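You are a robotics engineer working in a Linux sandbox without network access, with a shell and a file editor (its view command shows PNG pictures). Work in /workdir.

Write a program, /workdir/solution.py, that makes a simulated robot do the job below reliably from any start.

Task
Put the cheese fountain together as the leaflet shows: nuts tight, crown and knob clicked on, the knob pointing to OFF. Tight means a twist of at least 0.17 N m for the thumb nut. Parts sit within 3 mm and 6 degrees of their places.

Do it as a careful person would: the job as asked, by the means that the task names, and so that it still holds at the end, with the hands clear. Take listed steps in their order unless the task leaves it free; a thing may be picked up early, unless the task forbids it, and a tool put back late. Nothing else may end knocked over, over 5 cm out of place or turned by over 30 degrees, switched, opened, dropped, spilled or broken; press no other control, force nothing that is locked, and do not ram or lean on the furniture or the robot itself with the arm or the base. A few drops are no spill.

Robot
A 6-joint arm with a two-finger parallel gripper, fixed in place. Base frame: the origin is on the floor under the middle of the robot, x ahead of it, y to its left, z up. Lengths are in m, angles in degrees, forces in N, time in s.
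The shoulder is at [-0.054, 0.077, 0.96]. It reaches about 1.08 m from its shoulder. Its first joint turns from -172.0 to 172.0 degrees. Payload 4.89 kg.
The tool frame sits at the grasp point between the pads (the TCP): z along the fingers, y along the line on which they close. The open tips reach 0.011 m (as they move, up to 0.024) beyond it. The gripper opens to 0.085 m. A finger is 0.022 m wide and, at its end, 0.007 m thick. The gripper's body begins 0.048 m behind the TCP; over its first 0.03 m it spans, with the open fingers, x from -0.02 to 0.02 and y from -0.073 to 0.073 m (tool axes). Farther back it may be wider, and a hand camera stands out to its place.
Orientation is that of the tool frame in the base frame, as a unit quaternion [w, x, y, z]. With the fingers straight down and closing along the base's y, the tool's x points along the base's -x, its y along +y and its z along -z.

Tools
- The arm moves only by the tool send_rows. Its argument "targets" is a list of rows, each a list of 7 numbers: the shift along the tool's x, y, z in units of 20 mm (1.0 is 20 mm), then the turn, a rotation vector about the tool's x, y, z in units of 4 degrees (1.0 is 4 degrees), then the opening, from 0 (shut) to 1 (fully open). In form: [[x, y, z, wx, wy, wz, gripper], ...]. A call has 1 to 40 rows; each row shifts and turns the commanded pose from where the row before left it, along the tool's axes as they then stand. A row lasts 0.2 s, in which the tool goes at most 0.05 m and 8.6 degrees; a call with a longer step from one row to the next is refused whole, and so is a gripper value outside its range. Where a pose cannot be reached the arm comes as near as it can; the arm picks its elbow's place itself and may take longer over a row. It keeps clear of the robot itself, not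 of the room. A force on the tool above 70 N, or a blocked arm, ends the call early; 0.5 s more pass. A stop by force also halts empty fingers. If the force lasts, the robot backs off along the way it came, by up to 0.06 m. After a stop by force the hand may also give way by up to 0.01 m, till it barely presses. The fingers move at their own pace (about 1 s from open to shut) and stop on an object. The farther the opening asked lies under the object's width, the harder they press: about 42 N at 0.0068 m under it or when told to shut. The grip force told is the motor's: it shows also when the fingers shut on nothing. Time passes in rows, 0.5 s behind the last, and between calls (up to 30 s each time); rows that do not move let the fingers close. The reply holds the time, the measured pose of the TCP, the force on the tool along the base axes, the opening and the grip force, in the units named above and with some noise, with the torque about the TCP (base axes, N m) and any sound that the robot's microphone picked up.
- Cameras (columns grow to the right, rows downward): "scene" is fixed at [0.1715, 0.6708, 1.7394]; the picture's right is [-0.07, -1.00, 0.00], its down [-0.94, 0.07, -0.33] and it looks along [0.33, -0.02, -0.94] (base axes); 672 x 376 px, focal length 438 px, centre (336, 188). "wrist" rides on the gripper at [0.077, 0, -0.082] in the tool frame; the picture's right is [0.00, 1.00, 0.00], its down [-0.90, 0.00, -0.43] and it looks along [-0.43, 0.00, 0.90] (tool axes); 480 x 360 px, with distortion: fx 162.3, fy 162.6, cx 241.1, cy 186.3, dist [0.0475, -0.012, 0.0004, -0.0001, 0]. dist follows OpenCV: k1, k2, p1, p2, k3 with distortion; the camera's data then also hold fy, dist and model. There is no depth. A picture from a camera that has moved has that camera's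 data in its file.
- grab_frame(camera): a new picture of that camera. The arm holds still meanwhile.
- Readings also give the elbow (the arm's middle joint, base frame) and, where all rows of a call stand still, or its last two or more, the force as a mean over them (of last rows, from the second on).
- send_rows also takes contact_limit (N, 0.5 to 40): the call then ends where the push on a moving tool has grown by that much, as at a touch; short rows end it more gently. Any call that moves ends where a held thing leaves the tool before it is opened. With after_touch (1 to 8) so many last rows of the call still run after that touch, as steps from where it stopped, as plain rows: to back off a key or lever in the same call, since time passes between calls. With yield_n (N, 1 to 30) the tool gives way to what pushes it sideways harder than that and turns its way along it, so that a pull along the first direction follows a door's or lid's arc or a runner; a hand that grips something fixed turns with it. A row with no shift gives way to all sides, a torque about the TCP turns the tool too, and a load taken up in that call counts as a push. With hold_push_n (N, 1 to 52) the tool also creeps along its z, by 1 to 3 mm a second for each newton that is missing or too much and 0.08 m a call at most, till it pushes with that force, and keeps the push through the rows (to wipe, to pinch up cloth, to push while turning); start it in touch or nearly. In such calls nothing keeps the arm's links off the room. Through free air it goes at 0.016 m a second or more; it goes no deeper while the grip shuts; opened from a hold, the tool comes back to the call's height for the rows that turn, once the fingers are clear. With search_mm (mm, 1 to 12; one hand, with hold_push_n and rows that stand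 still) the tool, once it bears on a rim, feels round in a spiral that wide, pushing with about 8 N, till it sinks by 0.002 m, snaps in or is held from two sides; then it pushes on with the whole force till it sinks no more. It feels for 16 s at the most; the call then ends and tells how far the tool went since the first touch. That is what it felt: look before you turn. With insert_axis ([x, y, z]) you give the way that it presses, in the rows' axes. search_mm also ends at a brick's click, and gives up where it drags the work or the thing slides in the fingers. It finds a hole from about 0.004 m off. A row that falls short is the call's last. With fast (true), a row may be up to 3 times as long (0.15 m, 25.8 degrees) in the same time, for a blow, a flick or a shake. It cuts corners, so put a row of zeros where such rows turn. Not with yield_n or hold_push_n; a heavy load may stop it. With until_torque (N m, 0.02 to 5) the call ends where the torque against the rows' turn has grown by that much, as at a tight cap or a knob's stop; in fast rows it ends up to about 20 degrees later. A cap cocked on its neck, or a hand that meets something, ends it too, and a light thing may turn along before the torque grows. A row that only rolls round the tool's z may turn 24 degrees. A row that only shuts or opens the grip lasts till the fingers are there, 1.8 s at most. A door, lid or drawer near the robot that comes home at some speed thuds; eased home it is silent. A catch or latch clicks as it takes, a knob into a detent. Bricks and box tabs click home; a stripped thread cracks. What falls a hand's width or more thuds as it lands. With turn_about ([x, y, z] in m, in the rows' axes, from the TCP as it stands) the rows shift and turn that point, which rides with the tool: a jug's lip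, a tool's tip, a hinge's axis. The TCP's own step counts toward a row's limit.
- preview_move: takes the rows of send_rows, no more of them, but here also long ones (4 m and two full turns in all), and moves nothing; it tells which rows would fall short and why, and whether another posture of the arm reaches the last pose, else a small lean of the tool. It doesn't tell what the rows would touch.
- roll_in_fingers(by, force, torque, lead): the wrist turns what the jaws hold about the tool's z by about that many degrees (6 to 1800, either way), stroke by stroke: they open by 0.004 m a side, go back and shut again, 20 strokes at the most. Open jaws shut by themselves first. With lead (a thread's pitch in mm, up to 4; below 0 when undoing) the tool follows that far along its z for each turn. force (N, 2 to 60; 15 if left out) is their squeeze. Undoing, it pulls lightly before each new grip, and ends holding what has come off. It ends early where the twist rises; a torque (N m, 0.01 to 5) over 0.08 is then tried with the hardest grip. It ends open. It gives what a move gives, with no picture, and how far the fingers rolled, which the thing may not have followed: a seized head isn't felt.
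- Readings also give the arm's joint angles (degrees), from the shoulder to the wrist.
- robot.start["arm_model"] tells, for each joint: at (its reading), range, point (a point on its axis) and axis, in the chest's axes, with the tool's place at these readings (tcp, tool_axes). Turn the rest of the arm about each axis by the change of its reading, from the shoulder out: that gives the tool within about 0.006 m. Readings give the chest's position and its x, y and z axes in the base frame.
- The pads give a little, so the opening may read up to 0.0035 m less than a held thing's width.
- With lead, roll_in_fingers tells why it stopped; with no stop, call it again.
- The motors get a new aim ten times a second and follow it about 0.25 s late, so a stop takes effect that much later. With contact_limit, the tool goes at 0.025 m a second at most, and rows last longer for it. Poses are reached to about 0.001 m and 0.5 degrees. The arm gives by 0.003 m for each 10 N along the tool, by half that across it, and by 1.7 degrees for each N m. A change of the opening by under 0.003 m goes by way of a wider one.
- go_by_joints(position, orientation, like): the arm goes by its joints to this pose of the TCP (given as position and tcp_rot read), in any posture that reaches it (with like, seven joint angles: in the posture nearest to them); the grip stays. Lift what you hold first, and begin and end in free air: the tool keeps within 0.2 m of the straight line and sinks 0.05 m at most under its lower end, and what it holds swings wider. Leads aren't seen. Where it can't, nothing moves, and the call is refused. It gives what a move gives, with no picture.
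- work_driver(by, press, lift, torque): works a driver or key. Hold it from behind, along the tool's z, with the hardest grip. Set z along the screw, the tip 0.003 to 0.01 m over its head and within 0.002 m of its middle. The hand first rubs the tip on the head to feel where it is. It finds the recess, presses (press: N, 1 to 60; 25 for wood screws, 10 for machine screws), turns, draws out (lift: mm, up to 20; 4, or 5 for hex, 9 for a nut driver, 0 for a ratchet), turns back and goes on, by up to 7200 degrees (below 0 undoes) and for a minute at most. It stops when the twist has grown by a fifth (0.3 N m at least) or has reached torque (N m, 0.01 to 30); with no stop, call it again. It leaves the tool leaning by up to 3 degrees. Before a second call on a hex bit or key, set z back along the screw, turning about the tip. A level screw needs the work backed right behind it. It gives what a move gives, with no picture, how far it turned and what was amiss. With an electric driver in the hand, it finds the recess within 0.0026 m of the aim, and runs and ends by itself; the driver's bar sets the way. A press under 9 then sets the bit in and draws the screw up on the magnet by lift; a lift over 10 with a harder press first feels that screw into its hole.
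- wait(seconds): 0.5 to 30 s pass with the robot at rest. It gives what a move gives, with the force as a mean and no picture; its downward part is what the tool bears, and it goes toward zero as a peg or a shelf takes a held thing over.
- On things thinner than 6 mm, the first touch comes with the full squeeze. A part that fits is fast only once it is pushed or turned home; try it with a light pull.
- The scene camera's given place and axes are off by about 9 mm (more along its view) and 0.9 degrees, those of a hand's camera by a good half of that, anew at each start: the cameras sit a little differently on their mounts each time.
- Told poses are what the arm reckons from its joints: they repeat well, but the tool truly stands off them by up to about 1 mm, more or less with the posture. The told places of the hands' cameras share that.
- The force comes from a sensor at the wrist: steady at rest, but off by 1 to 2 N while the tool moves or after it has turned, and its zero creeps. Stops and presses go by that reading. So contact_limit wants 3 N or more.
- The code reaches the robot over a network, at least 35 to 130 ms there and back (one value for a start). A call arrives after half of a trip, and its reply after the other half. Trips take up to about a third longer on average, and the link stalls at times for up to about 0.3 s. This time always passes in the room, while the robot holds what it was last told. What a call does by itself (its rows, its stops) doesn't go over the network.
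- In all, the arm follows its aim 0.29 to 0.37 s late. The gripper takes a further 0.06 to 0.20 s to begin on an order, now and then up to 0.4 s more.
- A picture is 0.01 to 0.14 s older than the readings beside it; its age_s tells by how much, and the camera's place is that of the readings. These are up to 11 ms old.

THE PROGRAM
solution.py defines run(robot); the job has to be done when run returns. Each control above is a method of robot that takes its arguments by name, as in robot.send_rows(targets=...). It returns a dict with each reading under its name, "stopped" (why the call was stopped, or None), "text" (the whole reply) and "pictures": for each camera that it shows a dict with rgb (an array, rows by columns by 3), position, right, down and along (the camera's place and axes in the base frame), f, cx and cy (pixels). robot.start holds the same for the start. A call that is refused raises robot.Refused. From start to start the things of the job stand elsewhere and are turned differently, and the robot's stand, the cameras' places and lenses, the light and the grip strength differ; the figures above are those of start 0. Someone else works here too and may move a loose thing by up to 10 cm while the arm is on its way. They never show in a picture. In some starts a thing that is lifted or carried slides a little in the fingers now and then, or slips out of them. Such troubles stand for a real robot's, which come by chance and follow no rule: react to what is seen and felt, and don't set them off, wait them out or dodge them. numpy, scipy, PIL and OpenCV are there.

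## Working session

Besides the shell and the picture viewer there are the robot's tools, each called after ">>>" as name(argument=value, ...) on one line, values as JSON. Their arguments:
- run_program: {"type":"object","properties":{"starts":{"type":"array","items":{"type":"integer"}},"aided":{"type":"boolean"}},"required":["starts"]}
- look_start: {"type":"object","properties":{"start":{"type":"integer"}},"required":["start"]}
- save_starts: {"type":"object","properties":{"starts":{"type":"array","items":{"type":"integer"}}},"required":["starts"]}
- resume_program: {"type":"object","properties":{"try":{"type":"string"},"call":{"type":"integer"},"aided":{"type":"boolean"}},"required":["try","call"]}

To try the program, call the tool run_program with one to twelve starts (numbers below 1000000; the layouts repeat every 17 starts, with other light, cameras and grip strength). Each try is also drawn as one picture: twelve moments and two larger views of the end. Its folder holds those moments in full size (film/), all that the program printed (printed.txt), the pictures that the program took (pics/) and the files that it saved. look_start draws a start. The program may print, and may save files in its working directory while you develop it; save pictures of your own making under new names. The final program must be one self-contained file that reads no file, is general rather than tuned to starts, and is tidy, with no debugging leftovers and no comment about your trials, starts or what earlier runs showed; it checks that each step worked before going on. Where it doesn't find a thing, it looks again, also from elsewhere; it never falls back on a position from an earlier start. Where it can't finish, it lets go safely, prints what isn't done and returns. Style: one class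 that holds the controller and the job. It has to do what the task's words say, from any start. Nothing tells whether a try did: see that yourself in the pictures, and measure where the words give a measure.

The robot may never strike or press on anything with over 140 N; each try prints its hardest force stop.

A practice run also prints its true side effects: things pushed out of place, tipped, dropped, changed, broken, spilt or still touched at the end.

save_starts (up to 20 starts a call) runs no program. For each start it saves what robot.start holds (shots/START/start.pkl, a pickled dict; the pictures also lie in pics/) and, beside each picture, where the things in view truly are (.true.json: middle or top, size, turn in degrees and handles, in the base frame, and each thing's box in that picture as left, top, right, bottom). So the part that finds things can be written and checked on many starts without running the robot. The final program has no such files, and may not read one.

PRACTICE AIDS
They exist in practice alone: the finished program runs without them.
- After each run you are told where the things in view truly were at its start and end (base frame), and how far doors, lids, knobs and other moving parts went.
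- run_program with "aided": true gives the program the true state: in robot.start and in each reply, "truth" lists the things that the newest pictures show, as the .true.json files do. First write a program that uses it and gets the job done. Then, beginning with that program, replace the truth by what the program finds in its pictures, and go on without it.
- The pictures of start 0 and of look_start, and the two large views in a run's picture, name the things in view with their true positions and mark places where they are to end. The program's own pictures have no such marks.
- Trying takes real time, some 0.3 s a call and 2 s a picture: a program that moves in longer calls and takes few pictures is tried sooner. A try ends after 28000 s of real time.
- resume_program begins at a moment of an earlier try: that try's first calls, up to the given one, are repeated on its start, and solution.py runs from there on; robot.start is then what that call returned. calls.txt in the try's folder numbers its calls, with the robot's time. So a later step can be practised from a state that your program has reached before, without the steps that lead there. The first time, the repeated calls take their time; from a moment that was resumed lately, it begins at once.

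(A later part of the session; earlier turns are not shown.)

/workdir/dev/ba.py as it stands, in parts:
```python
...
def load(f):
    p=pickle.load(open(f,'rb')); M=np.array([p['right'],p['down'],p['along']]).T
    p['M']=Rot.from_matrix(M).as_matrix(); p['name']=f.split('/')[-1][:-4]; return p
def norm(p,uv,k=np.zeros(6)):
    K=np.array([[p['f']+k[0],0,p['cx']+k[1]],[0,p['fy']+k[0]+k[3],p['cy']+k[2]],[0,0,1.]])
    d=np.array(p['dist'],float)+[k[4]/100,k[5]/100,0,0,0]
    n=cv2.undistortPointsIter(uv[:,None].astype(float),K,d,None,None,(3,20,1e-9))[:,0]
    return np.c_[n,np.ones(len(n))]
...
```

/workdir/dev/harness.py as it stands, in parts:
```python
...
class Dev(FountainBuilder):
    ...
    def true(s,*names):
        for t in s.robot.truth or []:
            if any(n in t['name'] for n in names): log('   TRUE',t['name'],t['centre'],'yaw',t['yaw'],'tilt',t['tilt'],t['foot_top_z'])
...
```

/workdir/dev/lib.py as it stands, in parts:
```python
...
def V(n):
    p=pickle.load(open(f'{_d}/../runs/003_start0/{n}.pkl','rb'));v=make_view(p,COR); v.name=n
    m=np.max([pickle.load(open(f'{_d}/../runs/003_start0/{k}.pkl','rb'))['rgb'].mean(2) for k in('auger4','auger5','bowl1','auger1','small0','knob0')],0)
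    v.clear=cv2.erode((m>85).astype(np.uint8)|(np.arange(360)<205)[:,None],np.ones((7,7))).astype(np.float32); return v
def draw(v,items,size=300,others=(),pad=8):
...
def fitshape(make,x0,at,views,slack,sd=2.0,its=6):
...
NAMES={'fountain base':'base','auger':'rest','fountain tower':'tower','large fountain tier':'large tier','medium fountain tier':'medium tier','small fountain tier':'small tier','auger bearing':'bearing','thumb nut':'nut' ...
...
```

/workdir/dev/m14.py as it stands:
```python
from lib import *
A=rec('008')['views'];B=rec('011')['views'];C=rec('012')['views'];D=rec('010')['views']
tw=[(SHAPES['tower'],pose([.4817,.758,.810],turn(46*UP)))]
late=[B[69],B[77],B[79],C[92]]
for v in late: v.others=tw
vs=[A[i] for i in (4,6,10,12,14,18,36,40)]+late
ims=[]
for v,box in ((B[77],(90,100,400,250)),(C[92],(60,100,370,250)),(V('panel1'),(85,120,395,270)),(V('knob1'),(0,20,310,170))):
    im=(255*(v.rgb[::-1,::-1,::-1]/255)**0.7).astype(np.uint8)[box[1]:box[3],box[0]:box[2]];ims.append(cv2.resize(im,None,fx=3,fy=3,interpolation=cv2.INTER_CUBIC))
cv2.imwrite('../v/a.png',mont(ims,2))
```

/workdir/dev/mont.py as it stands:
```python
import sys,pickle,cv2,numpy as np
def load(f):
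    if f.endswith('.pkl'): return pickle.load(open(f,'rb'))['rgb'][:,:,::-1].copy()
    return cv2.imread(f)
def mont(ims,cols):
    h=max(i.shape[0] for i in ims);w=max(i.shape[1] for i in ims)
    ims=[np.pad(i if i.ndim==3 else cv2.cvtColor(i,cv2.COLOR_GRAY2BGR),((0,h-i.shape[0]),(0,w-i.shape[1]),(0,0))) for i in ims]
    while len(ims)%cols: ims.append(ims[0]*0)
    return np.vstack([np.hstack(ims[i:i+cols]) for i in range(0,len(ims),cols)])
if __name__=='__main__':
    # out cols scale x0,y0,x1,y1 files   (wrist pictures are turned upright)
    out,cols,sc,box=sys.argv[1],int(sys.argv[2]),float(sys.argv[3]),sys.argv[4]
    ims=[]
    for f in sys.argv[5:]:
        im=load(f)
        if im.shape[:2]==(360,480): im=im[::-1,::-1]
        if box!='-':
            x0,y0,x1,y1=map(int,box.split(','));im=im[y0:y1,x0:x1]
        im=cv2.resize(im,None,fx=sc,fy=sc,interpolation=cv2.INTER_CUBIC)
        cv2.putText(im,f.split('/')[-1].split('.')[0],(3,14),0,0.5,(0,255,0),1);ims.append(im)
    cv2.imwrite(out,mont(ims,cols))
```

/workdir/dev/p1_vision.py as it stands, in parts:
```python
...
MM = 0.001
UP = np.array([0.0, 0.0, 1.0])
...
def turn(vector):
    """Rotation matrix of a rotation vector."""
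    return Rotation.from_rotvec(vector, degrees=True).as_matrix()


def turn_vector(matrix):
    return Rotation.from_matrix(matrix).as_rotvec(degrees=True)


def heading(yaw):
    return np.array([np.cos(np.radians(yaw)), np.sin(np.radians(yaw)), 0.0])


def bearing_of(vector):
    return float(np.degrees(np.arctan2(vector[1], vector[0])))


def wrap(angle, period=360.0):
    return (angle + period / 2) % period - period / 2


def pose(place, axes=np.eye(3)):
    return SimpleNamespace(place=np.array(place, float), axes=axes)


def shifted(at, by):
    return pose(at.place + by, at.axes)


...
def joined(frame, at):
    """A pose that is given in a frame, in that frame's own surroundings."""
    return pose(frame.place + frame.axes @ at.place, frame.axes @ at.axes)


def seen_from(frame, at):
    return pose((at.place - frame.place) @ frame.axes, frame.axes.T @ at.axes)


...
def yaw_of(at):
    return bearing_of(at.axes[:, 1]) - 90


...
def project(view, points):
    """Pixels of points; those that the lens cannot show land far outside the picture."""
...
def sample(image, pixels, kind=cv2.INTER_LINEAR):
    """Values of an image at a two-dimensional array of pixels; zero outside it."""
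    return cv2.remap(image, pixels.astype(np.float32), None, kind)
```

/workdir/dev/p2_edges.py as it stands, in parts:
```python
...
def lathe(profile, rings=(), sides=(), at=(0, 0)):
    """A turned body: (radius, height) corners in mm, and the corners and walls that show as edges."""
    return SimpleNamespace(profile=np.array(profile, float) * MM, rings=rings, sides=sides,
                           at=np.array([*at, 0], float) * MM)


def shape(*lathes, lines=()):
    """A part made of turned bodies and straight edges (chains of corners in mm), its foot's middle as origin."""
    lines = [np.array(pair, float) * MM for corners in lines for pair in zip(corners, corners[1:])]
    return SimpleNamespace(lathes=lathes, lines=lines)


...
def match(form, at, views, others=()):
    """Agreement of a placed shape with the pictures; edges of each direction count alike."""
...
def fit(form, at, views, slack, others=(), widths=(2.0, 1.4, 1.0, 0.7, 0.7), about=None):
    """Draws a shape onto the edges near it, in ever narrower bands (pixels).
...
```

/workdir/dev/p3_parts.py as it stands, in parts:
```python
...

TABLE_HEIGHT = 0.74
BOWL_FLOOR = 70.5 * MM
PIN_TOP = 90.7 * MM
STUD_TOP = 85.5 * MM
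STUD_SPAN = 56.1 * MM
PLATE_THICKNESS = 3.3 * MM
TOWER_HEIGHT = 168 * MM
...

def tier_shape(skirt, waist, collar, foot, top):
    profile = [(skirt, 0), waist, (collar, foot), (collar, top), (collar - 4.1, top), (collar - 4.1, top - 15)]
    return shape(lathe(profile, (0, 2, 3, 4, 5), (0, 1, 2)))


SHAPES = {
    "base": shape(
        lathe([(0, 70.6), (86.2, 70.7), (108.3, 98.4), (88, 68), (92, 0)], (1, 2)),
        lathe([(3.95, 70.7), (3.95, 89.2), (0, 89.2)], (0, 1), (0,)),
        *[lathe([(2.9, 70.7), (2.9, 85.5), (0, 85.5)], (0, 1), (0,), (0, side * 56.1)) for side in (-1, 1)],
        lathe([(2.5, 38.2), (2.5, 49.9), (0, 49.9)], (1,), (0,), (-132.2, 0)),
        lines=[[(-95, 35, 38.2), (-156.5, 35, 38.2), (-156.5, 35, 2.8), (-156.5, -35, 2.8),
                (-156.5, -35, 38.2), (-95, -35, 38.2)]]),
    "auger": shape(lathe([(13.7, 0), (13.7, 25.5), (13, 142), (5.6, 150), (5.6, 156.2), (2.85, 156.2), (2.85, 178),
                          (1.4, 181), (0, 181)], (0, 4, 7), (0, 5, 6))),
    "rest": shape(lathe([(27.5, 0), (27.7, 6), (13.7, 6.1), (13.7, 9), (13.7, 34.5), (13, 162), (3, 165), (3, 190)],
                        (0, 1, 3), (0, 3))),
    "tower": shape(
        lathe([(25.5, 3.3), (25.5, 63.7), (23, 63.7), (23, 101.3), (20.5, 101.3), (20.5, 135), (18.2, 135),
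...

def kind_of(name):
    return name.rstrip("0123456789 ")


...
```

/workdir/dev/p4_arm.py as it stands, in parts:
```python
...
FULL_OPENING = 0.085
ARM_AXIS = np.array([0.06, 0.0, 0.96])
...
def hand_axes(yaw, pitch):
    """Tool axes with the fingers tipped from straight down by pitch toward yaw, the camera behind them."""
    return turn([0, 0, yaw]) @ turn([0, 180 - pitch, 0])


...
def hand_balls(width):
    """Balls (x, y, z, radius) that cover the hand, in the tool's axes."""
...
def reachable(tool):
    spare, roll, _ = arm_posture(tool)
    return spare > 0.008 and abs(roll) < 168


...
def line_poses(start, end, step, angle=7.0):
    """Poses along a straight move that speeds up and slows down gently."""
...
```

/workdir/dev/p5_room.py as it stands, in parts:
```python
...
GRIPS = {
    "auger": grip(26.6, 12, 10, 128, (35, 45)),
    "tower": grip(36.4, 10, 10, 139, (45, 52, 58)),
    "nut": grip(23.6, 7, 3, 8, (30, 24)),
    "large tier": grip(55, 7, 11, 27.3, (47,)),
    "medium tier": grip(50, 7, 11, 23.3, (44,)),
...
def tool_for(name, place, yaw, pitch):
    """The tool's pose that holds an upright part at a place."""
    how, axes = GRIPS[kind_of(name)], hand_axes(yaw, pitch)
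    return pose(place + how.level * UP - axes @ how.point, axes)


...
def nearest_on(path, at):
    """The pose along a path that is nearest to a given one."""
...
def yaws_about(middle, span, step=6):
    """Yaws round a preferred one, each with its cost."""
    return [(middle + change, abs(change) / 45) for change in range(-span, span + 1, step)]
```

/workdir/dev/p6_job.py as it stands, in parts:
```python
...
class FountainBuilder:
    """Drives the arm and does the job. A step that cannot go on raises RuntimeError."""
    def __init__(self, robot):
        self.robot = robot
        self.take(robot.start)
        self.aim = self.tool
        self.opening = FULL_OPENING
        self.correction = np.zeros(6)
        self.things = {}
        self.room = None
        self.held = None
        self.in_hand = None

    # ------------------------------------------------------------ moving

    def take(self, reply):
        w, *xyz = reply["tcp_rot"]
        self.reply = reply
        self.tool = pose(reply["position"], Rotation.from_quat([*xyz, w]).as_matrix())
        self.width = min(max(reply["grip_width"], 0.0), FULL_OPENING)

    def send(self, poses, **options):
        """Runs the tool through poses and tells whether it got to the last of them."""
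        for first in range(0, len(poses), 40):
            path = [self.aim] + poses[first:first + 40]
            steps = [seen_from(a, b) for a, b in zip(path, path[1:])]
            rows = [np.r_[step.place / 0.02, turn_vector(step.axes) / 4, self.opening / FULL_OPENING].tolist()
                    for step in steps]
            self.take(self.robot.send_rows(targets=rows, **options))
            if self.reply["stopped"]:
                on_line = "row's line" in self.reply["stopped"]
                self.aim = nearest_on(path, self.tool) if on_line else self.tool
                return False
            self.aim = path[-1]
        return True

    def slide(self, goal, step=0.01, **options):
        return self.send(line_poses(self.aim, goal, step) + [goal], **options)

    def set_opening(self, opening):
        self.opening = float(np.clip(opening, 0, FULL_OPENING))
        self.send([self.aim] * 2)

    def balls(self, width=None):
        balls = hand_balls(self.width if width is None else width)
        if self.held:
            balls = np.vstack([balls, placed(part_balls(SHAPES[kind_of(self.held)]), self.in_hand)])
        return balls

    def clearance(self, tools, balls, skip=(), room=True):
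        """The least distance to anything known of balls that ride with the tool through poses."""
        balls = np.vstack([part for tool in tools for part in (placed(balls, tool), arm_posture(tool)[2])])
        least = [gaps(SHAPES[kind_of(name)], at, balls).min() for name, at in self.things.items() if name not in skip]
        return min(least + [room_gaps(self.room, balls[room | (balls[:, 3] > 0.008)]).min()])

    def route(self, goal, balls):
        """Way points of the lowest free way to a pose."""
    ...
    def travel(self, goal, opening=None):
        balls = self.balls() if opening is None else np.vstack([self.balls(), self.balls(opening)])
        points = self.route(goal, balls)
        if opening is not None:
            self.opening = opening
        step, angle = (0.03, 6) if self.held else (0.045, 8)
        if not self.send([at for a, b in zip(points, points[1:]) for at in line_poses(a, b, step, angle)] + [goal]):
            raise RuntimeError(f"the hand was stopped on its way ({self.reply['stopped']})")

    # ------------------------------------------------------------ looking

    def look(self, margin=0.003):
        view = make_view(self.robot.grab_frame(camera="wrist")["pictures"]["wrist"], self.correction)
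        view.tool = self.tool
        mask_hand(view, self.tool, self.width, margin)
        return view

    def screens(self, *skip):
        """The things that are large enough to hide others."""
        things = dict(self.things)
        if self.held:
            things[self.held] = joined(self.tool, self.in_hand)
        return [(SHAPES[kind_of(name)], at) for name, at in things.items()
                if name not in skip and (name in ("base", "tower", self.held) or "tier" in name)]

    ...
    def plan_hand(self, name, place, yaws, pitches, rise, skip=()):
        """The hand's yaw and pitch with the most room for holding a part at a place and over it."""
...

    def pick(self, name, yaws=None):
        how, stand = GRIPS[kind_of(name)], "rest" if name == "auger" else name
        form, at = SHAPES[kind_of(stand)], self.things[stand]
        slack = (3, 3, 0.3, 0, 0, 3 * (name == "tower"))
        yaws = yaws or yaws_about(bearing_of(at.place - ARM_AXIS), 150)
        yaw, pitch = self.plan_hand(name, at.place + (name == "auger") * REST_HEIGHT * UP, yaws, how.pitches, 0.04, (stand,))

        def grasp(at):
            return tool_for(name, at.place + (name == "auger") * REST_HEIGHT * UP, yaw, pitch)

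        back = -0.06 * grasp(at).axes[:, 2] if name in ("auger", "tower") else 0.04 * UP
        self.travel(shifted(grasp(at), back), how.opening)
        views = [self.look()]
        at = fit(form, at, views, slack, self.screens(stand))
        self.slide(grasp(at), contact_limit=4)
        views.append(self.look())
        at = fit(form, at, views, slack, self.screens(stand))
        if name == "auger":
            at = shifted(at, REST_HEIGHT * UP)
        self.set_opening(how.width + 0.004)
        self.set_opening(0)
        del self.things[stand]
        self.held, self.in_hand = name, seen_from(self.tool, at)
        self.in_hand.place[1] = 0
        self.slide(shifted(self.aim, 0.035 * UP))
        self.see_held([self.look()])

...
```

View /workdir/v/a.png

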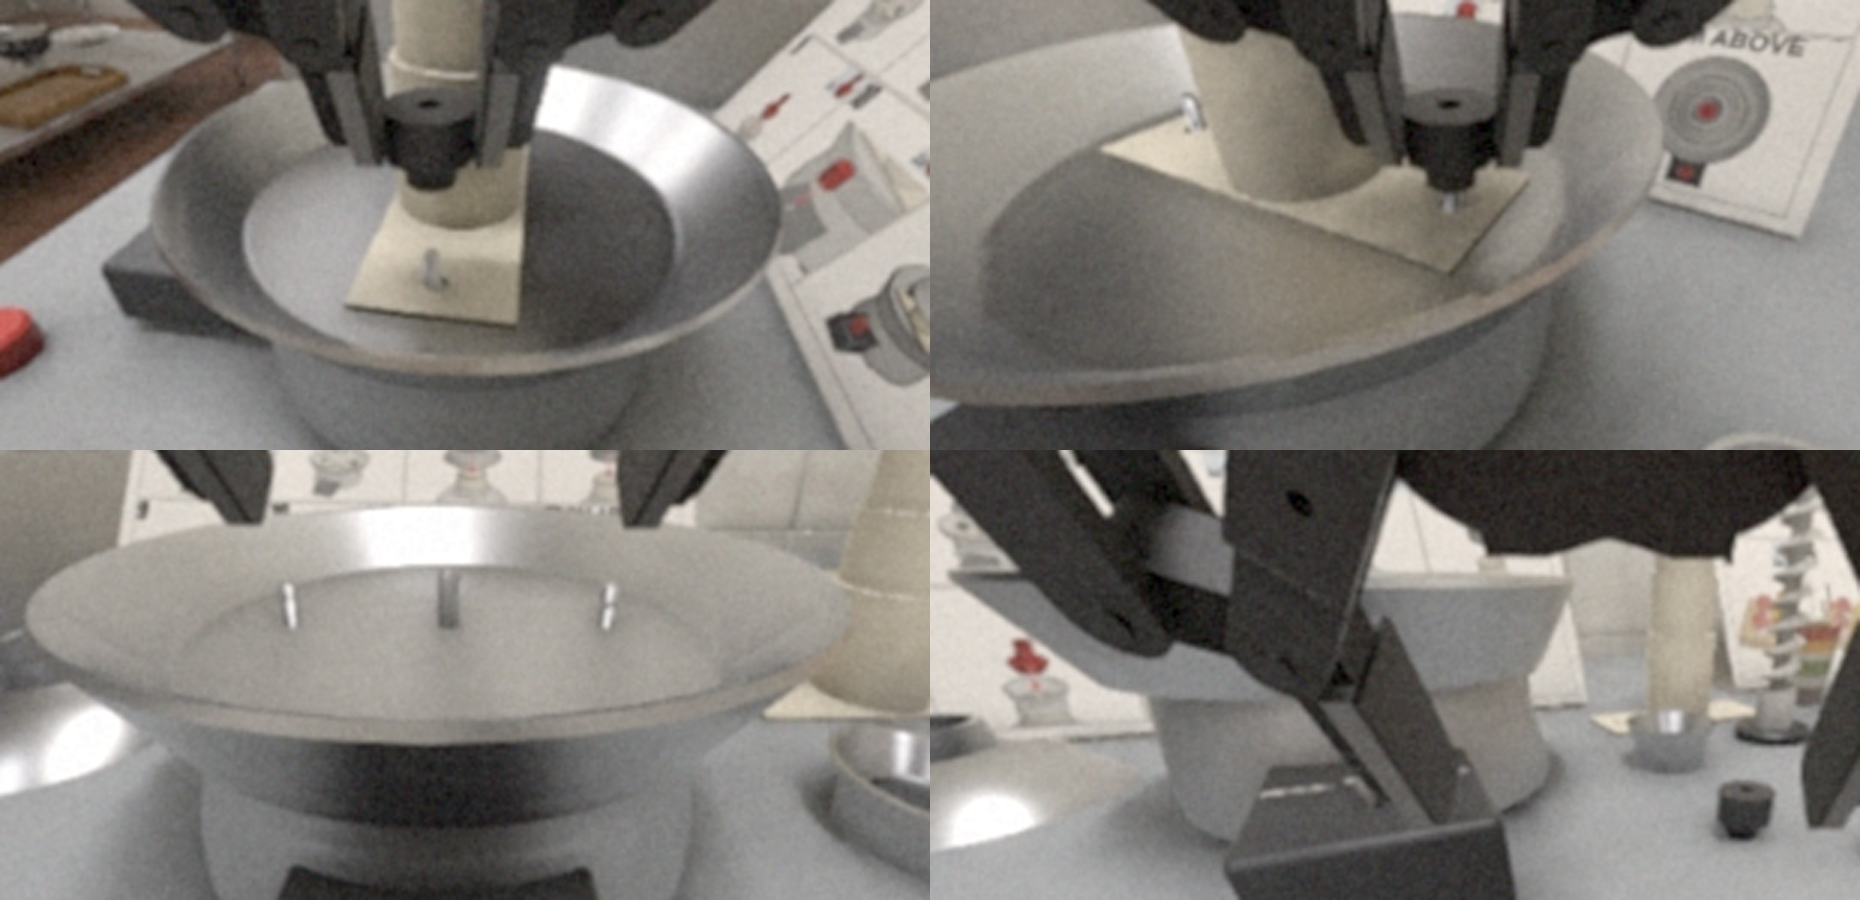

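```bash
cd /workdir/dev; sed -i '/^ims=/,$d' m14.py; cat >> m14.py <<'EOF'
mk=lambda x:shape(lathe([(0,70),(x[0],70.01),(x[1],x[2]),(x[3],x[4]),(x[5],x[6]),(x[7],x[6]-0.01),(x[8],x[9])],(1,2,3,6),(3,5)),
  lathe([(3.95,70),(3.95,x[10]),(2.2,90)],(0,2),(0,)),
  *[lathe([(2.9,70),(2.9,x[11]-2),(1.6,x[11])],(0,2),(0,),(0,s*56)) for s in(-1,1)],
  lathe([(2.5,x[12]),(2.5,x[13]),(0,x[13])],(1,),(0,),(x[14],0)),
  lines=[[(-95,x[16],x[12]),(x[15],x[16],x[12]),(x[15],x[16],x[17]),(x[15],-x[16],x[17]),(x[15],-x[16],x[12]),(-95,-x[16],x[12])]])
old=[V(n) for n in 'bowl0 bowl1 bowl2 bowl3 bowl4 bowl5 panel0 panel1 panel2 panel3 panel4 cal0 cal3'.split()]
for vv in (vs,old):
  a0=fit(SHAPES['base'],pose([.4817,.758,.74],turn(45.3*UP)),vv,(3,3,1,0,0,1))
  x0=[86,107,98.3,109,96.5,88,66,84,92,3,88,86,38,50,-132,-156.5,35,2.8]
  sc=[]
  for r in range(82,98,2):
    for r2 in range(76,90,2):
      x0[8]=r;x0[7]=r2;sc.append((match(mk(x0),a0,vv),r,r2))
  _,x0[8],x0[7]=max(sc)
  x,a=fitshape(mk,x0,a0,vv,(3,3,1,0,0,1));print(x,a.place*1000,yaw_of(a),a.score)
  for f in (mk(x),SHAPES['base']):
    print(np.array([(fit(f,a,[v],(3,3,0,0,0,.3),getattr(v,'others',())).place-a.place)[:2]*1000 for v in vv]).T)
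cv2.imwrite('../v/a.png',mont([draw(v,[(mk(x),a)],500,getattr(v,'others',())) for v in (late[0],late[1],old[7])],3))
EOF
python3 m14.py
```

```text
[  85.66  107.82   97.96  108.25   94.52   86.56   68.77   78.31   85.24    6.3    87.96   83.58   38.11   49.48 -132.09 -156.82   34.15    2.08] [481.33 757.45 741.44] 44.96460861583671 0.4748264457015192
[[-0.18 -0.5  -0.57  0.16 -0.09 -0.77  0.27  0.09 -0.04  0.01 -0.09  0.3 ]
 [ 0.39 -0.54 -0.31 -0.2   0.07 -0.47  0.28 -0.   -0.56 -0.06 -0.22  0.12]]
[[-0.47 -0.54 -1.18 -0.5  -0.42 -0.78  0.33  0.37  0.47 -0.59 -0.79  0.76]
 [ 0.15 -0.63 -0.22 -0.12  0.45 -0.66  0.53  0.44 -1.69  0.2   0.29  0.39]]
[  86.14  108.03   97.69  109.     95.08   90.35   64.25   80.36   86.24    8.01   87.98   84.83   37.86   48.94 -132.34 -156.68   34.84    3.01] [481.29 757.92 740.99] 45.01976962511608 0.5041510648730243
[[ 0.16 -0.42 -0.04 -0.21  0.12  0.12 -0.23 -0.14  0.44  0.23 -0.33 -0.64 -0.36]
 [-0.37 -0.22 -0.76  0.03 -0.11 -0.07  0.08  0.2   0.93  0.63 -0.11  0.37  0.1 ]]
[[-0.64 -1.99 -1.31 -2.33 -0.63  0.14 -0.4   0.16  0.47  0.36 -0.31 -1.03 -0.74]
 [ 0.03 -1.95 -1.96 -0.9  -1.26 -0.04 -0.09  0.04  0.94  0.58 -0.32 -0.14 -0.95]]
```

View /workdir/v/a.png

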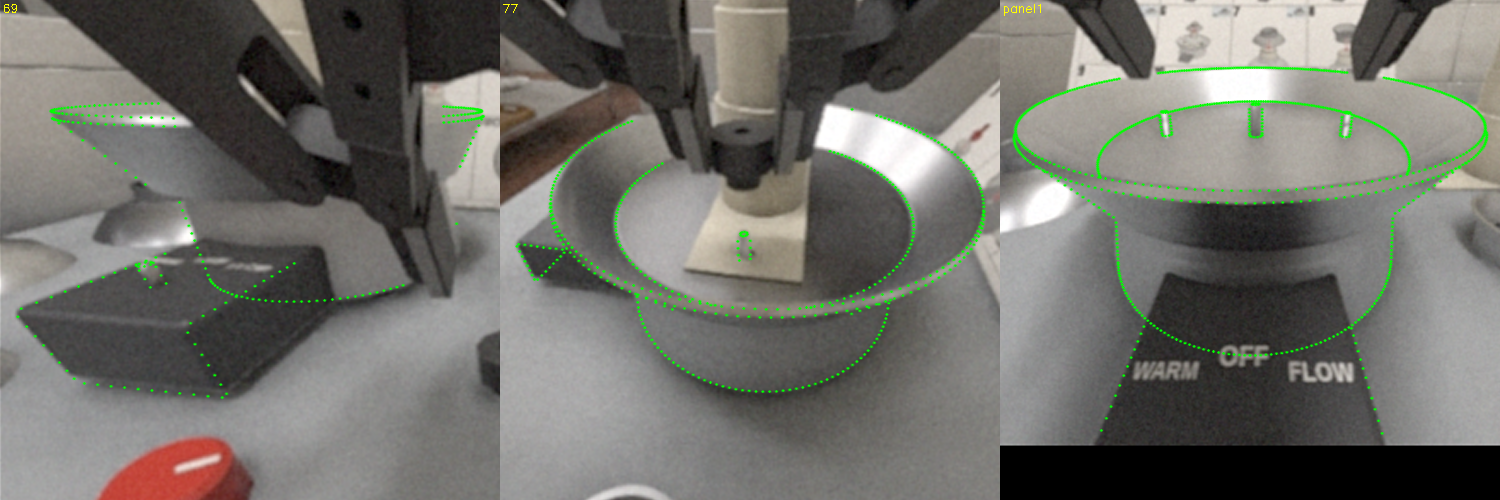

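```bash
cd /workdir/dev; python3 - <<'EOF'
s=open('p3_parts.py').read()
a=s.index('    "base": shape(');b=s.index('    "auger": shape(')
s=s[:a]+'''    "base": shape(
        lathe([(0, 70.6), (85.9, 70.7), (107.9, 98.6), (108.7, 95.6), (89, 66.5), (79.5, 66.4), (86.6, 0)],
              (1, 2, 3), (3, 5)),
        lathe([(3.95, 70.7), (3.95, 88.7), (2.2, 90.7)], (0, 2), (0,)),
        *[lathe([(2.9, 70.7), (2.9, 83.5), (1.6, 85.5)], (0, 2), (0,), (0, side * 56)) for side in (-1, 1)],
        lathe([(2.5, 38.6), (2.5, 50), (0, 50)], (1,), (0,), (-132.2, 0)),
        lines=[[(-95, 34.6, 38.6), (-156.7, 34.6, 38.6), (-156.7, 34.6, 3.3), (-156.7, -34.6, 3.3),
                (-156.7, -34.6, 38.6), (-95, -34.6, 38.6)]]),
'''+s[b:]
s=s.replace('''    "tower": shape(''','''    "empty rest": shape(lathe([(27.5, 0), (27.7, 8), (4, 9), (4, 30)])),
    "tower": shape(''').replace('side * 56.1','side * 56')
a=s.index('TABLE_HEIGHT =');b=s.index('def tier_shape')
s=s[:a]+'''TABLE_HEIGHT = 0.74
REST_HEIGHT = 9 * MM
THREAD_LEAD = 1 * MM


'''+s[b:]
s=s.replace('''

def kind_of(''','''

def seat(host, offset, mouth, entry=None):
    """Where a part belongs on its host, and how far above that place its close fit begins
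    and it first overlaps the host (mm)."""
    return SimpleNamespace(host=host, offset=np.array(offset) * MM, mouth=mouth * MM, entry=(entry or mouth) * MM)


SEATS = {
    "auger": seat("base", (0, 0, 69.8), 21),
    "tower": seat("base", (0, 0, 69.8), 17, 160),
    "nut 1": seat("base", (0, -56, 79), 7),
    "nut 2": seat("base", (0, 56, 79), 7),
    "large tier": seat("tower", (0, 0, 41.4), 38, 140),
    "medium tier": seat("tower", (0, 0, 83), 34, 98),
    "small tier": seat("tower", (0, 0, 120), 33, 61),
    "crown": seat("tower", (0, 0, 156.6), 12, 25),
    "bearing": seat("tower", (0, 0, 161.4), 20),
    "knob": seat("base", (-132.2, 0, 39), 11),
}


def kind_of(''')
open('p3_parts.py','w').write(s)
s=open('p2_edges.py').read()
s+='''

def pointer_yaw(knob, views):
    """The direction of the white mark on the red knob's top."""
    yaws = np.arange(0, 360, 2)
    spokes = np.array([heading(yaw) for yaw in yaws])
    points = knob.place + 17.5 * MM * UP + spokes[:, None] * np.arange(5, 12)[:, None] * MM
    whiteness = 0
    for view in views:
        green = sample(view.tone, project(view, points))[..., 1].mean(1)
        whiteness += (green - np.median(green)) / np.linalg.norm(view.place - knob.place) ** 2
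    whiteness = gaussian_filter1d(whiteness, 3, mode="wrap")
    near = np.abs(wrap(yaws - yaws[whiteness.argmax()])) < 30
    return bearing_of((np.maximum(whiteness - whiteness.max() / 2, 0) * near) @ spokes)
'''
open('p2_edges.py','w').write(s)

s=open('p6_job.py').read()
a=s.index('    def send(');b=s.index('    def slide(')
s=s[:a]+'''    def send(self, poses, openings=None, **options):
        """Runs the tool through poses and tells whether it got to the last of them.

        The controller takes steps in tenths of a millimetre, so the aim is summed from rounded steps.
        """
        goals = list(zip(poses, openings or [self.opening] * len(poses)))
        for first in range(0, len(goals), 40):
            path, rows = [self.aim], []
            for goal, self.opening in goals[first:first + 40]:
                step = seen_from(path[-1], goal)
                shift, swing = step.place.round(4), turn_vector(step.axes).round(1)
                path.append(joined(path[-1], pose(shift, turn(swing))))
                rows.append(np.r_[shift / 0.02, swing / 4, self.opening / FULL_OPENING].tolist())
            self.take(self.robot.send_rows(targets=rows, **options))
            if self.reply["stopped"]:
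                on_line = "row's line" in self.reply["stopped"]
                self.aim = nearest_on(path, self.tool) if on_line else self.tool
                return False
            self.aim = path[-1]
        return True

'''+s[b:]
a=s.index('    def set_opening(');b=s.index('    def balls(')
s=s[:a]+'''    def set_opening(self, *openings):
        self.send([self.aim] * len(openings), openings)

'''+s[b:]
s=s.replace('''({self.reply['stopped']})")
''','''({self.reply['stopped']})")
        self.aim = shifted(self.aim, (self.tool.place - self.aim.place) / 2)
''')
s=s.replace('''        self.width = min(max(reply["grip_width"], 0.0), FULL_OPENING)
''','''        self.width = min(max(reply["grip_width"], 0.0), FULL_OPENING)
        self.clicks += "click" in reply["text"]
''').replace('''        self.take(robot.start)
''','''        self.clicks = 0
        self.take(robot.start)
''').replace('''        self.in_hand = None
''','''        self.in_hand = None
        self.done = []
''')
a=s.index('    def pick(')
s=s[:a]+'''    def foot_of(self, name):
        return shifted(self.things["rest"], REST_HEIGHT * UP) if name == "auger" else self.things[name]

    def seat_of(self, name):
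        return joined(self.things[SEATS[name].host], pose(SEATS[name].offset))

    def plan_grasp(self, name):
        at, how = self.foot_of(name), GRIPS[kind_of(name)]
        yaws = yaws_about(bearing_of(at.place - ARM_AXIS), 174)
        if name == "knob":
            yaws = yaws_about(yaw_of(at), 48)
        return self.plan_hand(name, at.place, yaws, how.pitches, 0.04, ["rest"] * (name == "auger"))

    def plan_mounting(self, name, pitch):
        """The hand's yaw for putting the held part on its seat."""
        at = self.seat_of(name)
        if name in ("tower", "knob"):
            return yaw_of(at) + wrap(yaw_of(self.tool) - yaw_of(self.part()), 180 if name == "tower" else 360)
        if kind_of(name) == "nut":
            return np.mean(self.stroke_range(name, at.place, pitch))
        yaws = yaws_about(bearing_of(at.place - ARM_AXIS), 60)
        return self.plan_hand(name, at.place, yaws, [pitch], SEATS[name].entry + 0.02, self.done)[0]

    def pick(self, name):
        how, stand = GRIPS[kind_of(name)], "rest" if name == "auger" else name
        yaw, pitch = self.plan_grasp(name)

        def grasp():
            return tool_for(name, self.foot_of(name).place, yaw, pitch)

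        back = -0.06 * grasp().axes[:, 2] if name in ("auger", "tower") else 0.04 * UP
        self.travel(shifted(grasp(), back), how.opening)
        views = [self.look()]
        self.check_place(stand, views)
        if not self.slide(grasp(), contact_limit=4):
            raise RuntimeError(f"the hand met something near the {name}")
        views.append(self.look())
        self.check_place(stand, views)
        if np.linalg.norm(grasp().place - self.tool.place) > 1.2 * MM:
            self.slide(shifted(self.aim, grasp().place - self.tool.place))
        self.set_opening(how.width + 0.004, 0)
        if abs(self.width - how.width) > 0.004:
            raise RuntimeError(f"the fingers missed the {name}")
        self.held, self.in_hand = name, seen_from(self.tool, self.foot_of(name))
        self.in_hand.place[1] = 0
        left = self.things.pop(stand)
        if name == "auger":
            self.things["empty rest"] = left
        self.slide(shifted(self.aim, 0.035 * UP))
        self.see_held([self.look()])
        return pitch

    def check_place(self, name, views):
        kind = kind_of(name)
        at = fit(SHAPES[kind], self.things[name], views, (3, 3, 0.3, 0, 0, 3 * (name == "tower")), self.screens(name))
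        if at.score < 0.3:
            raise RuntimeError(f"the {name} is not where it was")
        self.things[name] = pose(at.place, turn(pointer_yaw(at, views) * UP)) if name == "knob" else at

    def part(self):
        return joined(self.tool, self.in_hand)

    def see_held(self, views):
        how = GRIPS[kind_of(self.held)]
        about = pose(joined(self.tool, pose(how.point)).place + 0.008 * UP, turn(yaw_of(self.tool) * UP))
        at = fit(SHAPES[kind_of(self.held)], self.part(), views, (0.5, 0.3, 0.5, 0.3, 1.5, self.held == "tower"), about=about)
        self.in_hand = seen_from(self.tool, at)

    def force(self):
        self.send([self.aim] * 3)
        return np.array(self.reply["mean force"])

    def tool_at(self, at):
        """The tool's pose that puts the held part at a pose."""
        return joined(at, seen_from(self.in_hand, pose(np.zeros(3))))

    def see_fountain(self, host, views):
        """Measures the base anew, with all that is on it, and then the host of the next part."""
        old = self.things["base"]
        new = fit(SHAPES["base"], old, views, (2, 2, 0.1, 0, 0, 0.7), self.screens("base"))
        for name in ["base", *self.done]:
            self.things[name] = joined(new, seen_from(old, self.things[name]))
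        if host != "base":
            self.things[host] = fit(SHAPES[host], self.things[host], views, (0.7, 0.7, 0.2, 0, 0, 0), self.screens(host))

    def bring(self, name, yaw):
        """Carries the held part to just over the mouth of its seat."""
        where = SEATS[name]

        def over(height):
            at = self.seat_of(name)
            spin = yaw_of(self.part()) + yaw - yaw_of(self.tool)
            if name in ("tower", "knob"):
                spin += wrap(yaw_of(at) - spin, 180)
            return self.tool_at(pose(at.place + height * UP, turn(spin * UP)))

        self.travel(over(where.entry + (0.03 if name == "tower" else 0.012)))
        views = []
        for height in (where.mouth + 0.005, where.mouth + 0.003):
            views.append(self.look())
            self.see_fountain(where.host, views)
            self.see_held(views[-1:])
            if self.aim.place[2] > over(where.entry + 0.008).place[2]:
                self.slide(over(where.entry + 0.005))
            if where.entry > where.mouth or len(views) > 1:
                self.slide(over(height), contact_limit=5)
        self.centre_on(self.seat_of(name).place)

    def centre_on(self, place):
        for _ in range(2):
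            miss = (place - self.part().place) * [1, 1, 0]
            if np.abs(miss).max() < 0.6 * MM:
                break
            self.send([shifted(self.aim, 0.8 * miss * (np.abs(miss) > 0.6 * MM))])

    def sink(self, depth, limit=4, step=0.002):
        count = int(np.ceil(depth / step))
        return self.send([shifted(self.aim, -depth * (k + 1) / count * UP) for k in range(count)], contact_limit=limit)

    def height_over_seat(self):
        return self.part().place[2] - self.seat_of(self.held).place[2]

    def let_go(self):
        name, at = self.held, self.part()
        self.set_opening(GRIPS[kind_of(name)].opening)
        self.held, self.things[name] = None, pose(at.place, turn(yaw_of(at) * UP))

    # ------------------------------------------------------------ the nuts

    def stroke_range(self, name, place, pitch):
        """The highest and the lowest yaw between which the hand can turn round a nut on its stud."""
        balls = hand_balls(GRIPS["nut"].opening)
        balls = balls[balls[:, 2] < 0.005]
        free = []
        for yaw in bearing_of(self.things["base"].place - place) + np.arange(-90, 91, 3):
            tool = tool_for(name, place, yaw, pitch)
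            if reachable(shifted(tool, 0.005 * UP)) and self.clearance([shifted(tool, -0.006 * UP)], balls, [name]) > 0.004:
                free.append(yaw)
        runs = np.split(free, np.flatnonzero(np.diff(free) > 4) + 1)
        longest = max(runs, key=len)
        if len(longest) < 8:
            raise RuntimeError("the hand has no room to turn the nut")
        return longest[-1], longest[0]

    def arc(self, place, first, last, pitch, angle):
        """Poses of the hand on its way round a nut."""
        count = max(1, int(np.ceil(abs(last - first) / angle)))
        pace = np.r_[0.5, np.ones(count - 1), 0.5]
        return [tool_for("nut", place, first + share * (last - first), pitch) for share in np.cumsum(pace) / count]

    def twist(self, place, count=8):
        """The mean torque reading about an upright axis through a place."""
        total = 0.0
        for _ in range(count):
            self.send([self.aim])
            total += self.reply["wrist_torque"][2] + np.cross(self.tool.place - place, self.reply["force"])[2]
        return total / count

    def run_down(self, name):
        """Turns a nut stroke by stroke until it meets the tower's plate."""
        pitch, wide, light = 35, 0.033, 0.0205
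        place = self.things[name].place
        high, low = self.stroke_range(name, place, pitch)
        turned = 0
        while turned < 9 * 360:
            yaw = low + wrap(yaw_of(self.aim) - low)
            back = [self.aim, *self.arc(place, yaw, high, pitch, 8.4)]
            self.send(back + back[-1:] * 2, [wide] * (len(back) + 1) + [light])
            if not self.send(self.arc(place, high, low, pitch, 8.4), until_torque=0.12):
                return place, high, low, turned + wrap(high - yaw_of(self.tool))
            turned += high - low
            place = place - (high - low) / 360 * THREAD_LEAD * UP
        raise RuntimeError("the nut does not draw tight")


def run(robot):
    FountainBuilder(robot).build()
'''
open('p6_job.py','w').write(s)
EOF
cat > dry.py <<'EOF'
from lib import *
def layout(st):
    T=json.load(open(f'../shots/{st}/pics/000_scene.true.json'))['things']
    s=FountainBuilder.__new__(FountainBuilder);s.things={};s.held=None;s.done=[];s.width=s.opening=.085;n=0
    for t in T:
        k=NAMES.get(t['name'])
        if not k or k=='cup': continue
        at=pose([*t['centre'][:2],.74],turn((t['yaw']+90)*UP))
        if k=='base': at=s.room=shifted(at,0.0245*at.axes[:,0])
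        if k=='nut': n+=1;k='nut %d'%n
        s.things[k]=at
    for i,(u,v) in enumerate([(-183,-350),(-97,-355),(-6,-347),(83,-352)]): s.things['cup %d'%i]=joined(s.room,pose([u*MM,v*MM,0]))
    s.aim=s.tool=joined(s.room,pose([-.16,0,.25],hand_axes(150,0)))
    return s
if __name__=='__main__':
  for st in map(int,sys.argv[1:]):
    s=layout(st);out=[];t0=time.time()
    def go(g):
        b=s.balls();P=s.route(g,b);s.aim=s.tool=g
        return s.clearance([at for a, b in zip(P, P[1:]) for at in line_poses(a, b, 0.015, 6)],b)*1000
    for name in SEATS:
        try:
            how=GRIPS[kind_of(name)];stand='rest' if name=='auger' else name;stage='grasp'
            yaw,pitch=s.plan_grasp(name);g=tool_for(name,s.foot_of(name).place,yaw,pitch);s.width=how.opening
            c0=s.clearance([g],hand_balls(how.opening),[stand],False)*1000;stage='way'
            c1=go(shifted(g,-0.06*g.axes[:,2] if name in('auger','tower') else .04*UP))
            s.held,s.in_hand,s.width=name,seen_from(g,s.foot_of(name)),how.width;l=s.things.pop(stand)
            if name=='auger': s.things['empty rest']=l
            s.aim=s.tool=shifted(g,.035*UP);stage='mount';y2=s.plan_mounting(name,pitch);at=s.seat_of(name);g=tool_for(name,at.place,y2,pitch);stage='carry'
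            c2=go(shifted(g,(SEATS[name].entry+(.03 if name=='tower' else .012))*UP));c3=s.clearance([g],hand_balls(how.opening))*1000
            x='' if 'nut' not in name else ' R%d'%-np.diff(s.stroke_range(name,at.place,35))[0]
            out.append('%s(%d,%d|%.0f,%.0f,%.0f,%.0f%s)'%(name[:2],wrap(yaw-yaw_of(s.room)),pitch,c0,c1,c2,c3,x))
        except RuntimeError as e: out.append('%s FAIL %s'%(name,stage))
        s.held=None;s.things[name]=s.seat_of(name);s.done.append(name)
    print(st,*out,'%.0fs'%(time.time()-t0))
EOF
export OMP_NUM_THREADS=1; (python3 dry.py 0 1 2 3 4 5 6 7 8 > /tmp/a.txt & python3 dry.py 9 10 11 12 13 14 15 16 > /tmp/b.txt; wait); cat /tmp/a.txt /tmp/b.txt
```

```text
0 au(-1,35|47,27,16,113) to(0,45|101,25,15,15) nu(3,30|32,26,12,12 R96) nu(7,30|51,9,12,9 R57) la(-16,47|3,10,24,11) me(31,44|20,20,23,11) sm(27,35|31,22,23,11) cr(35,25|30,20,23,18) be(-26,25|23,16,12,-1) kn(-34,12|21,20,10,8) 23s
1 au(-4,35|83,29,16,113) to(-1,45|102,25,15,15) nu(-3,30|51,26,12,12 R117) nu(11,30|49,11,11,12 R81) la(7,47|21,20,24,11) me(34,44|39,22,23,11) sm(26,35|34,24,23,11) cr(1,25|33,23,23,18) be(-12,25|22,19,12,-1) kn(-133,12|8,20,3,-4) 23s
2 au(-2,35|94,24,16,113) tower FAIL carry nu(-59,30|23,24,12,12 R90) nu(1,30|22,8,11,8 R54) la(-10,47|23,8,24,11) me(32,44|39,21,24,11) sm(25,35|36,24,23,11) cr(33,25|20,23,23,18) be(0,25|42,16,12,-1) kn(29,12|75,20,10,10) 24s
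3 au(3,35|64,30,16,113) tower FAIL carry nu(-33,30|22,20,12,12 R96) nu(19,30|54,11,11,9 R57) la(2,47|9,10,25,11) me(34,44|39,21,25,11) sm(27,35|24,22,23,11) cr(3,25|29,23,23,18) be(6,25|44,16,12,-1) kn(59,12|19,23,11,10) 23s
4 au(0,35|92,32,16,113) to(0,45|105,25,15,15) nu(27,30|24,26,11,12 R96) nu(10,30|28,7,10,9 R57) la(-21,47|19,10,23,11) me(33,44|39,21,24,11) sm(27,35|30,21,23,11) cr(2,25|25,23,23,18) be(15,25|24,17,12,-1) kn(17,12|44,21,10,10) 24s
5 au(-6,35|80,28,16,113) to(-4,45|107,25,5,15) nu(9,30|54,26,12,13 R141) nu(24,30|21,8,12,12 R102) la(-9,47|20,27,23,11) me(37,44|39,23,24,11) sm(26,35|31,22,23,11) cr(13,25|30,24,23,18) be(-6,25|36,19,12,-1) kn(4,12|38,21,10,10) 31s
6 au(-2,35|78,26,16,113) to(1,45|100,25,15,15) nu(30,30|31,26,12,12 R93) nu(10,30|42,8,10,8 R54) la(-8,47|18,8,24,11) me(35,44|39,20,24,11) sm(27,35|35,21,23,11) cr(6,25|35,23,23,18) be(6,25|69,19,12,-1) kn(-128,12|26,21,10,10) 30s
7 au(-2,35|77,27,16,113) to(0,45|106,25,15,15) nu(35,30|27,21,12,12 R96) nu(-66,30|19,8,12,9 R57) la(-8,47|21,10,23,11) me(34,44|39,22,24,11) sm(28,35|33,21,23,11) cr(4,25|35,22,23,18) be(7,25|47,16,12,-1) kn(-104,12|20,21,10,8) 26s
8 au(-6,35|98,26,16,113) to(-5,45|103,25,15,15) nu(37,30|20,26,12,12 R78) nu(7,30|42,11,12,9 R57) la(-4,47|20,9,24,11) me(27,44|39,21,24,11) sm(18,35|26,21,24,11) cr(40,25|31,20,23,18) be(0,25|28,16,12,-1) kn(-92,12|55,23,11,10) 31s
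9 au(-6,35|77,27,16,113) to(0,45|90,25,15,15) nu(21,30|27,26,12,12 R117) nu(9,30|54,11,12,12 R81) la(-16,47|19,20,23,11) me(32,44|35,22,24,11) sm(26,35|41,20,23,11) cr(38,25|32,17,20,18) be(-13,25|21,16,12,-1) kn(-54,12|25,22,8,10) 27s
10 au(3,35|91,27,16,113) tower FAIL carry nu(50,30|22,19,12,12 R93) nu(-29,30|20,7,11,8 R48) la(30,47|26,7,24,11) me(39,44|39,23,24,11) sm(31,35|57,21,23,11) cr(6,25|53,22,23,18) be(22,25|50,17,12,-1) kn(124,12|22,20,10,10) 24s
11 au(-3,35|66,25,16,113) to(-4,45|104,25,15,15) nu(10,30|32,26,12,12 R96) nu(14,30|27,11,12,12 R72) la(22,47|26,16,24,11) me(30,44|39,22,24,11) sm(20,35|33,23,23,11) cr(-4,25|49,23,23,18) be(-8,25|24,19,12,-1) kn(-180,12|67,22,11,9) 27s
12 au(-9,35|81,26,16,113) to(-4,45|105,25,15,15) nu(-11,30|20,26,12,12 R117) nu(-3,30|18,8,12,12 R87) la(12,47|20,21,24,11) me(31,44|39,21,24,11) sm(15,35|20,21,13,11) cr(-95,25|26,21,11,18) be(-4,25|39,19,12,-1) kn(-79,12|18,23,10,9) 26s
13 au(-6,35|83,25,16,113) to(-2,45|108,25,15,15) nu(13,30|42,26,12,12 R117) nu(0,30|34,8,12,12 R81) la(7,47|22,20,24,11) me(35,44|39,21,24,11) sm(-5,35|19,22,15,11) cr(-5,25|19,23,23,18) be(-37,25|20,16,12,-1) kn(-10,12|75,21,11,10) 25s
14 au(4,35|107,32,16,110) tower FAIL carry nu(25,30|20,26,12,13 R135) nu(43,30|29,9,12,12 R81) la(15,47|4,19,23,11) me(33,44|26,22,24,11) sm(35,35|40,23,23,11) cr(18,25|20,29,23,18) be(1,25|27,16,12,-1) kn(-123,12|61,21,11,10) 32s
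15 au(1,35|60,23,16,113) to(-3,45|94,25,15,15) nu(11,30|54,26,12,12 R117) nu(-1,30|45,7,12,12 R81) la(-4,47|21,20,24,11) me(34,44|39,21,24,11) sm(25,35|28,23,24,11) cr(-36,25|25,21,23,18) be(0,25|59,19,12,-1) kn(-19,12|23,23,10,10) 31s
16 au(-1,35|82,23,16,113) to(0,45|87,25,15,15) nu(9,30|22,26,12,13 R144) nu(14,30|54,11,12,12 R105) la(-15,47|19,27,24,11) me(42,44|39,21,23,11) sm(29,35|28,20,5,11) cr(6,25|20,23,23,18) be(31,25|21,19,12,-1) kn(151,12|27,20,11,9) 30s
```

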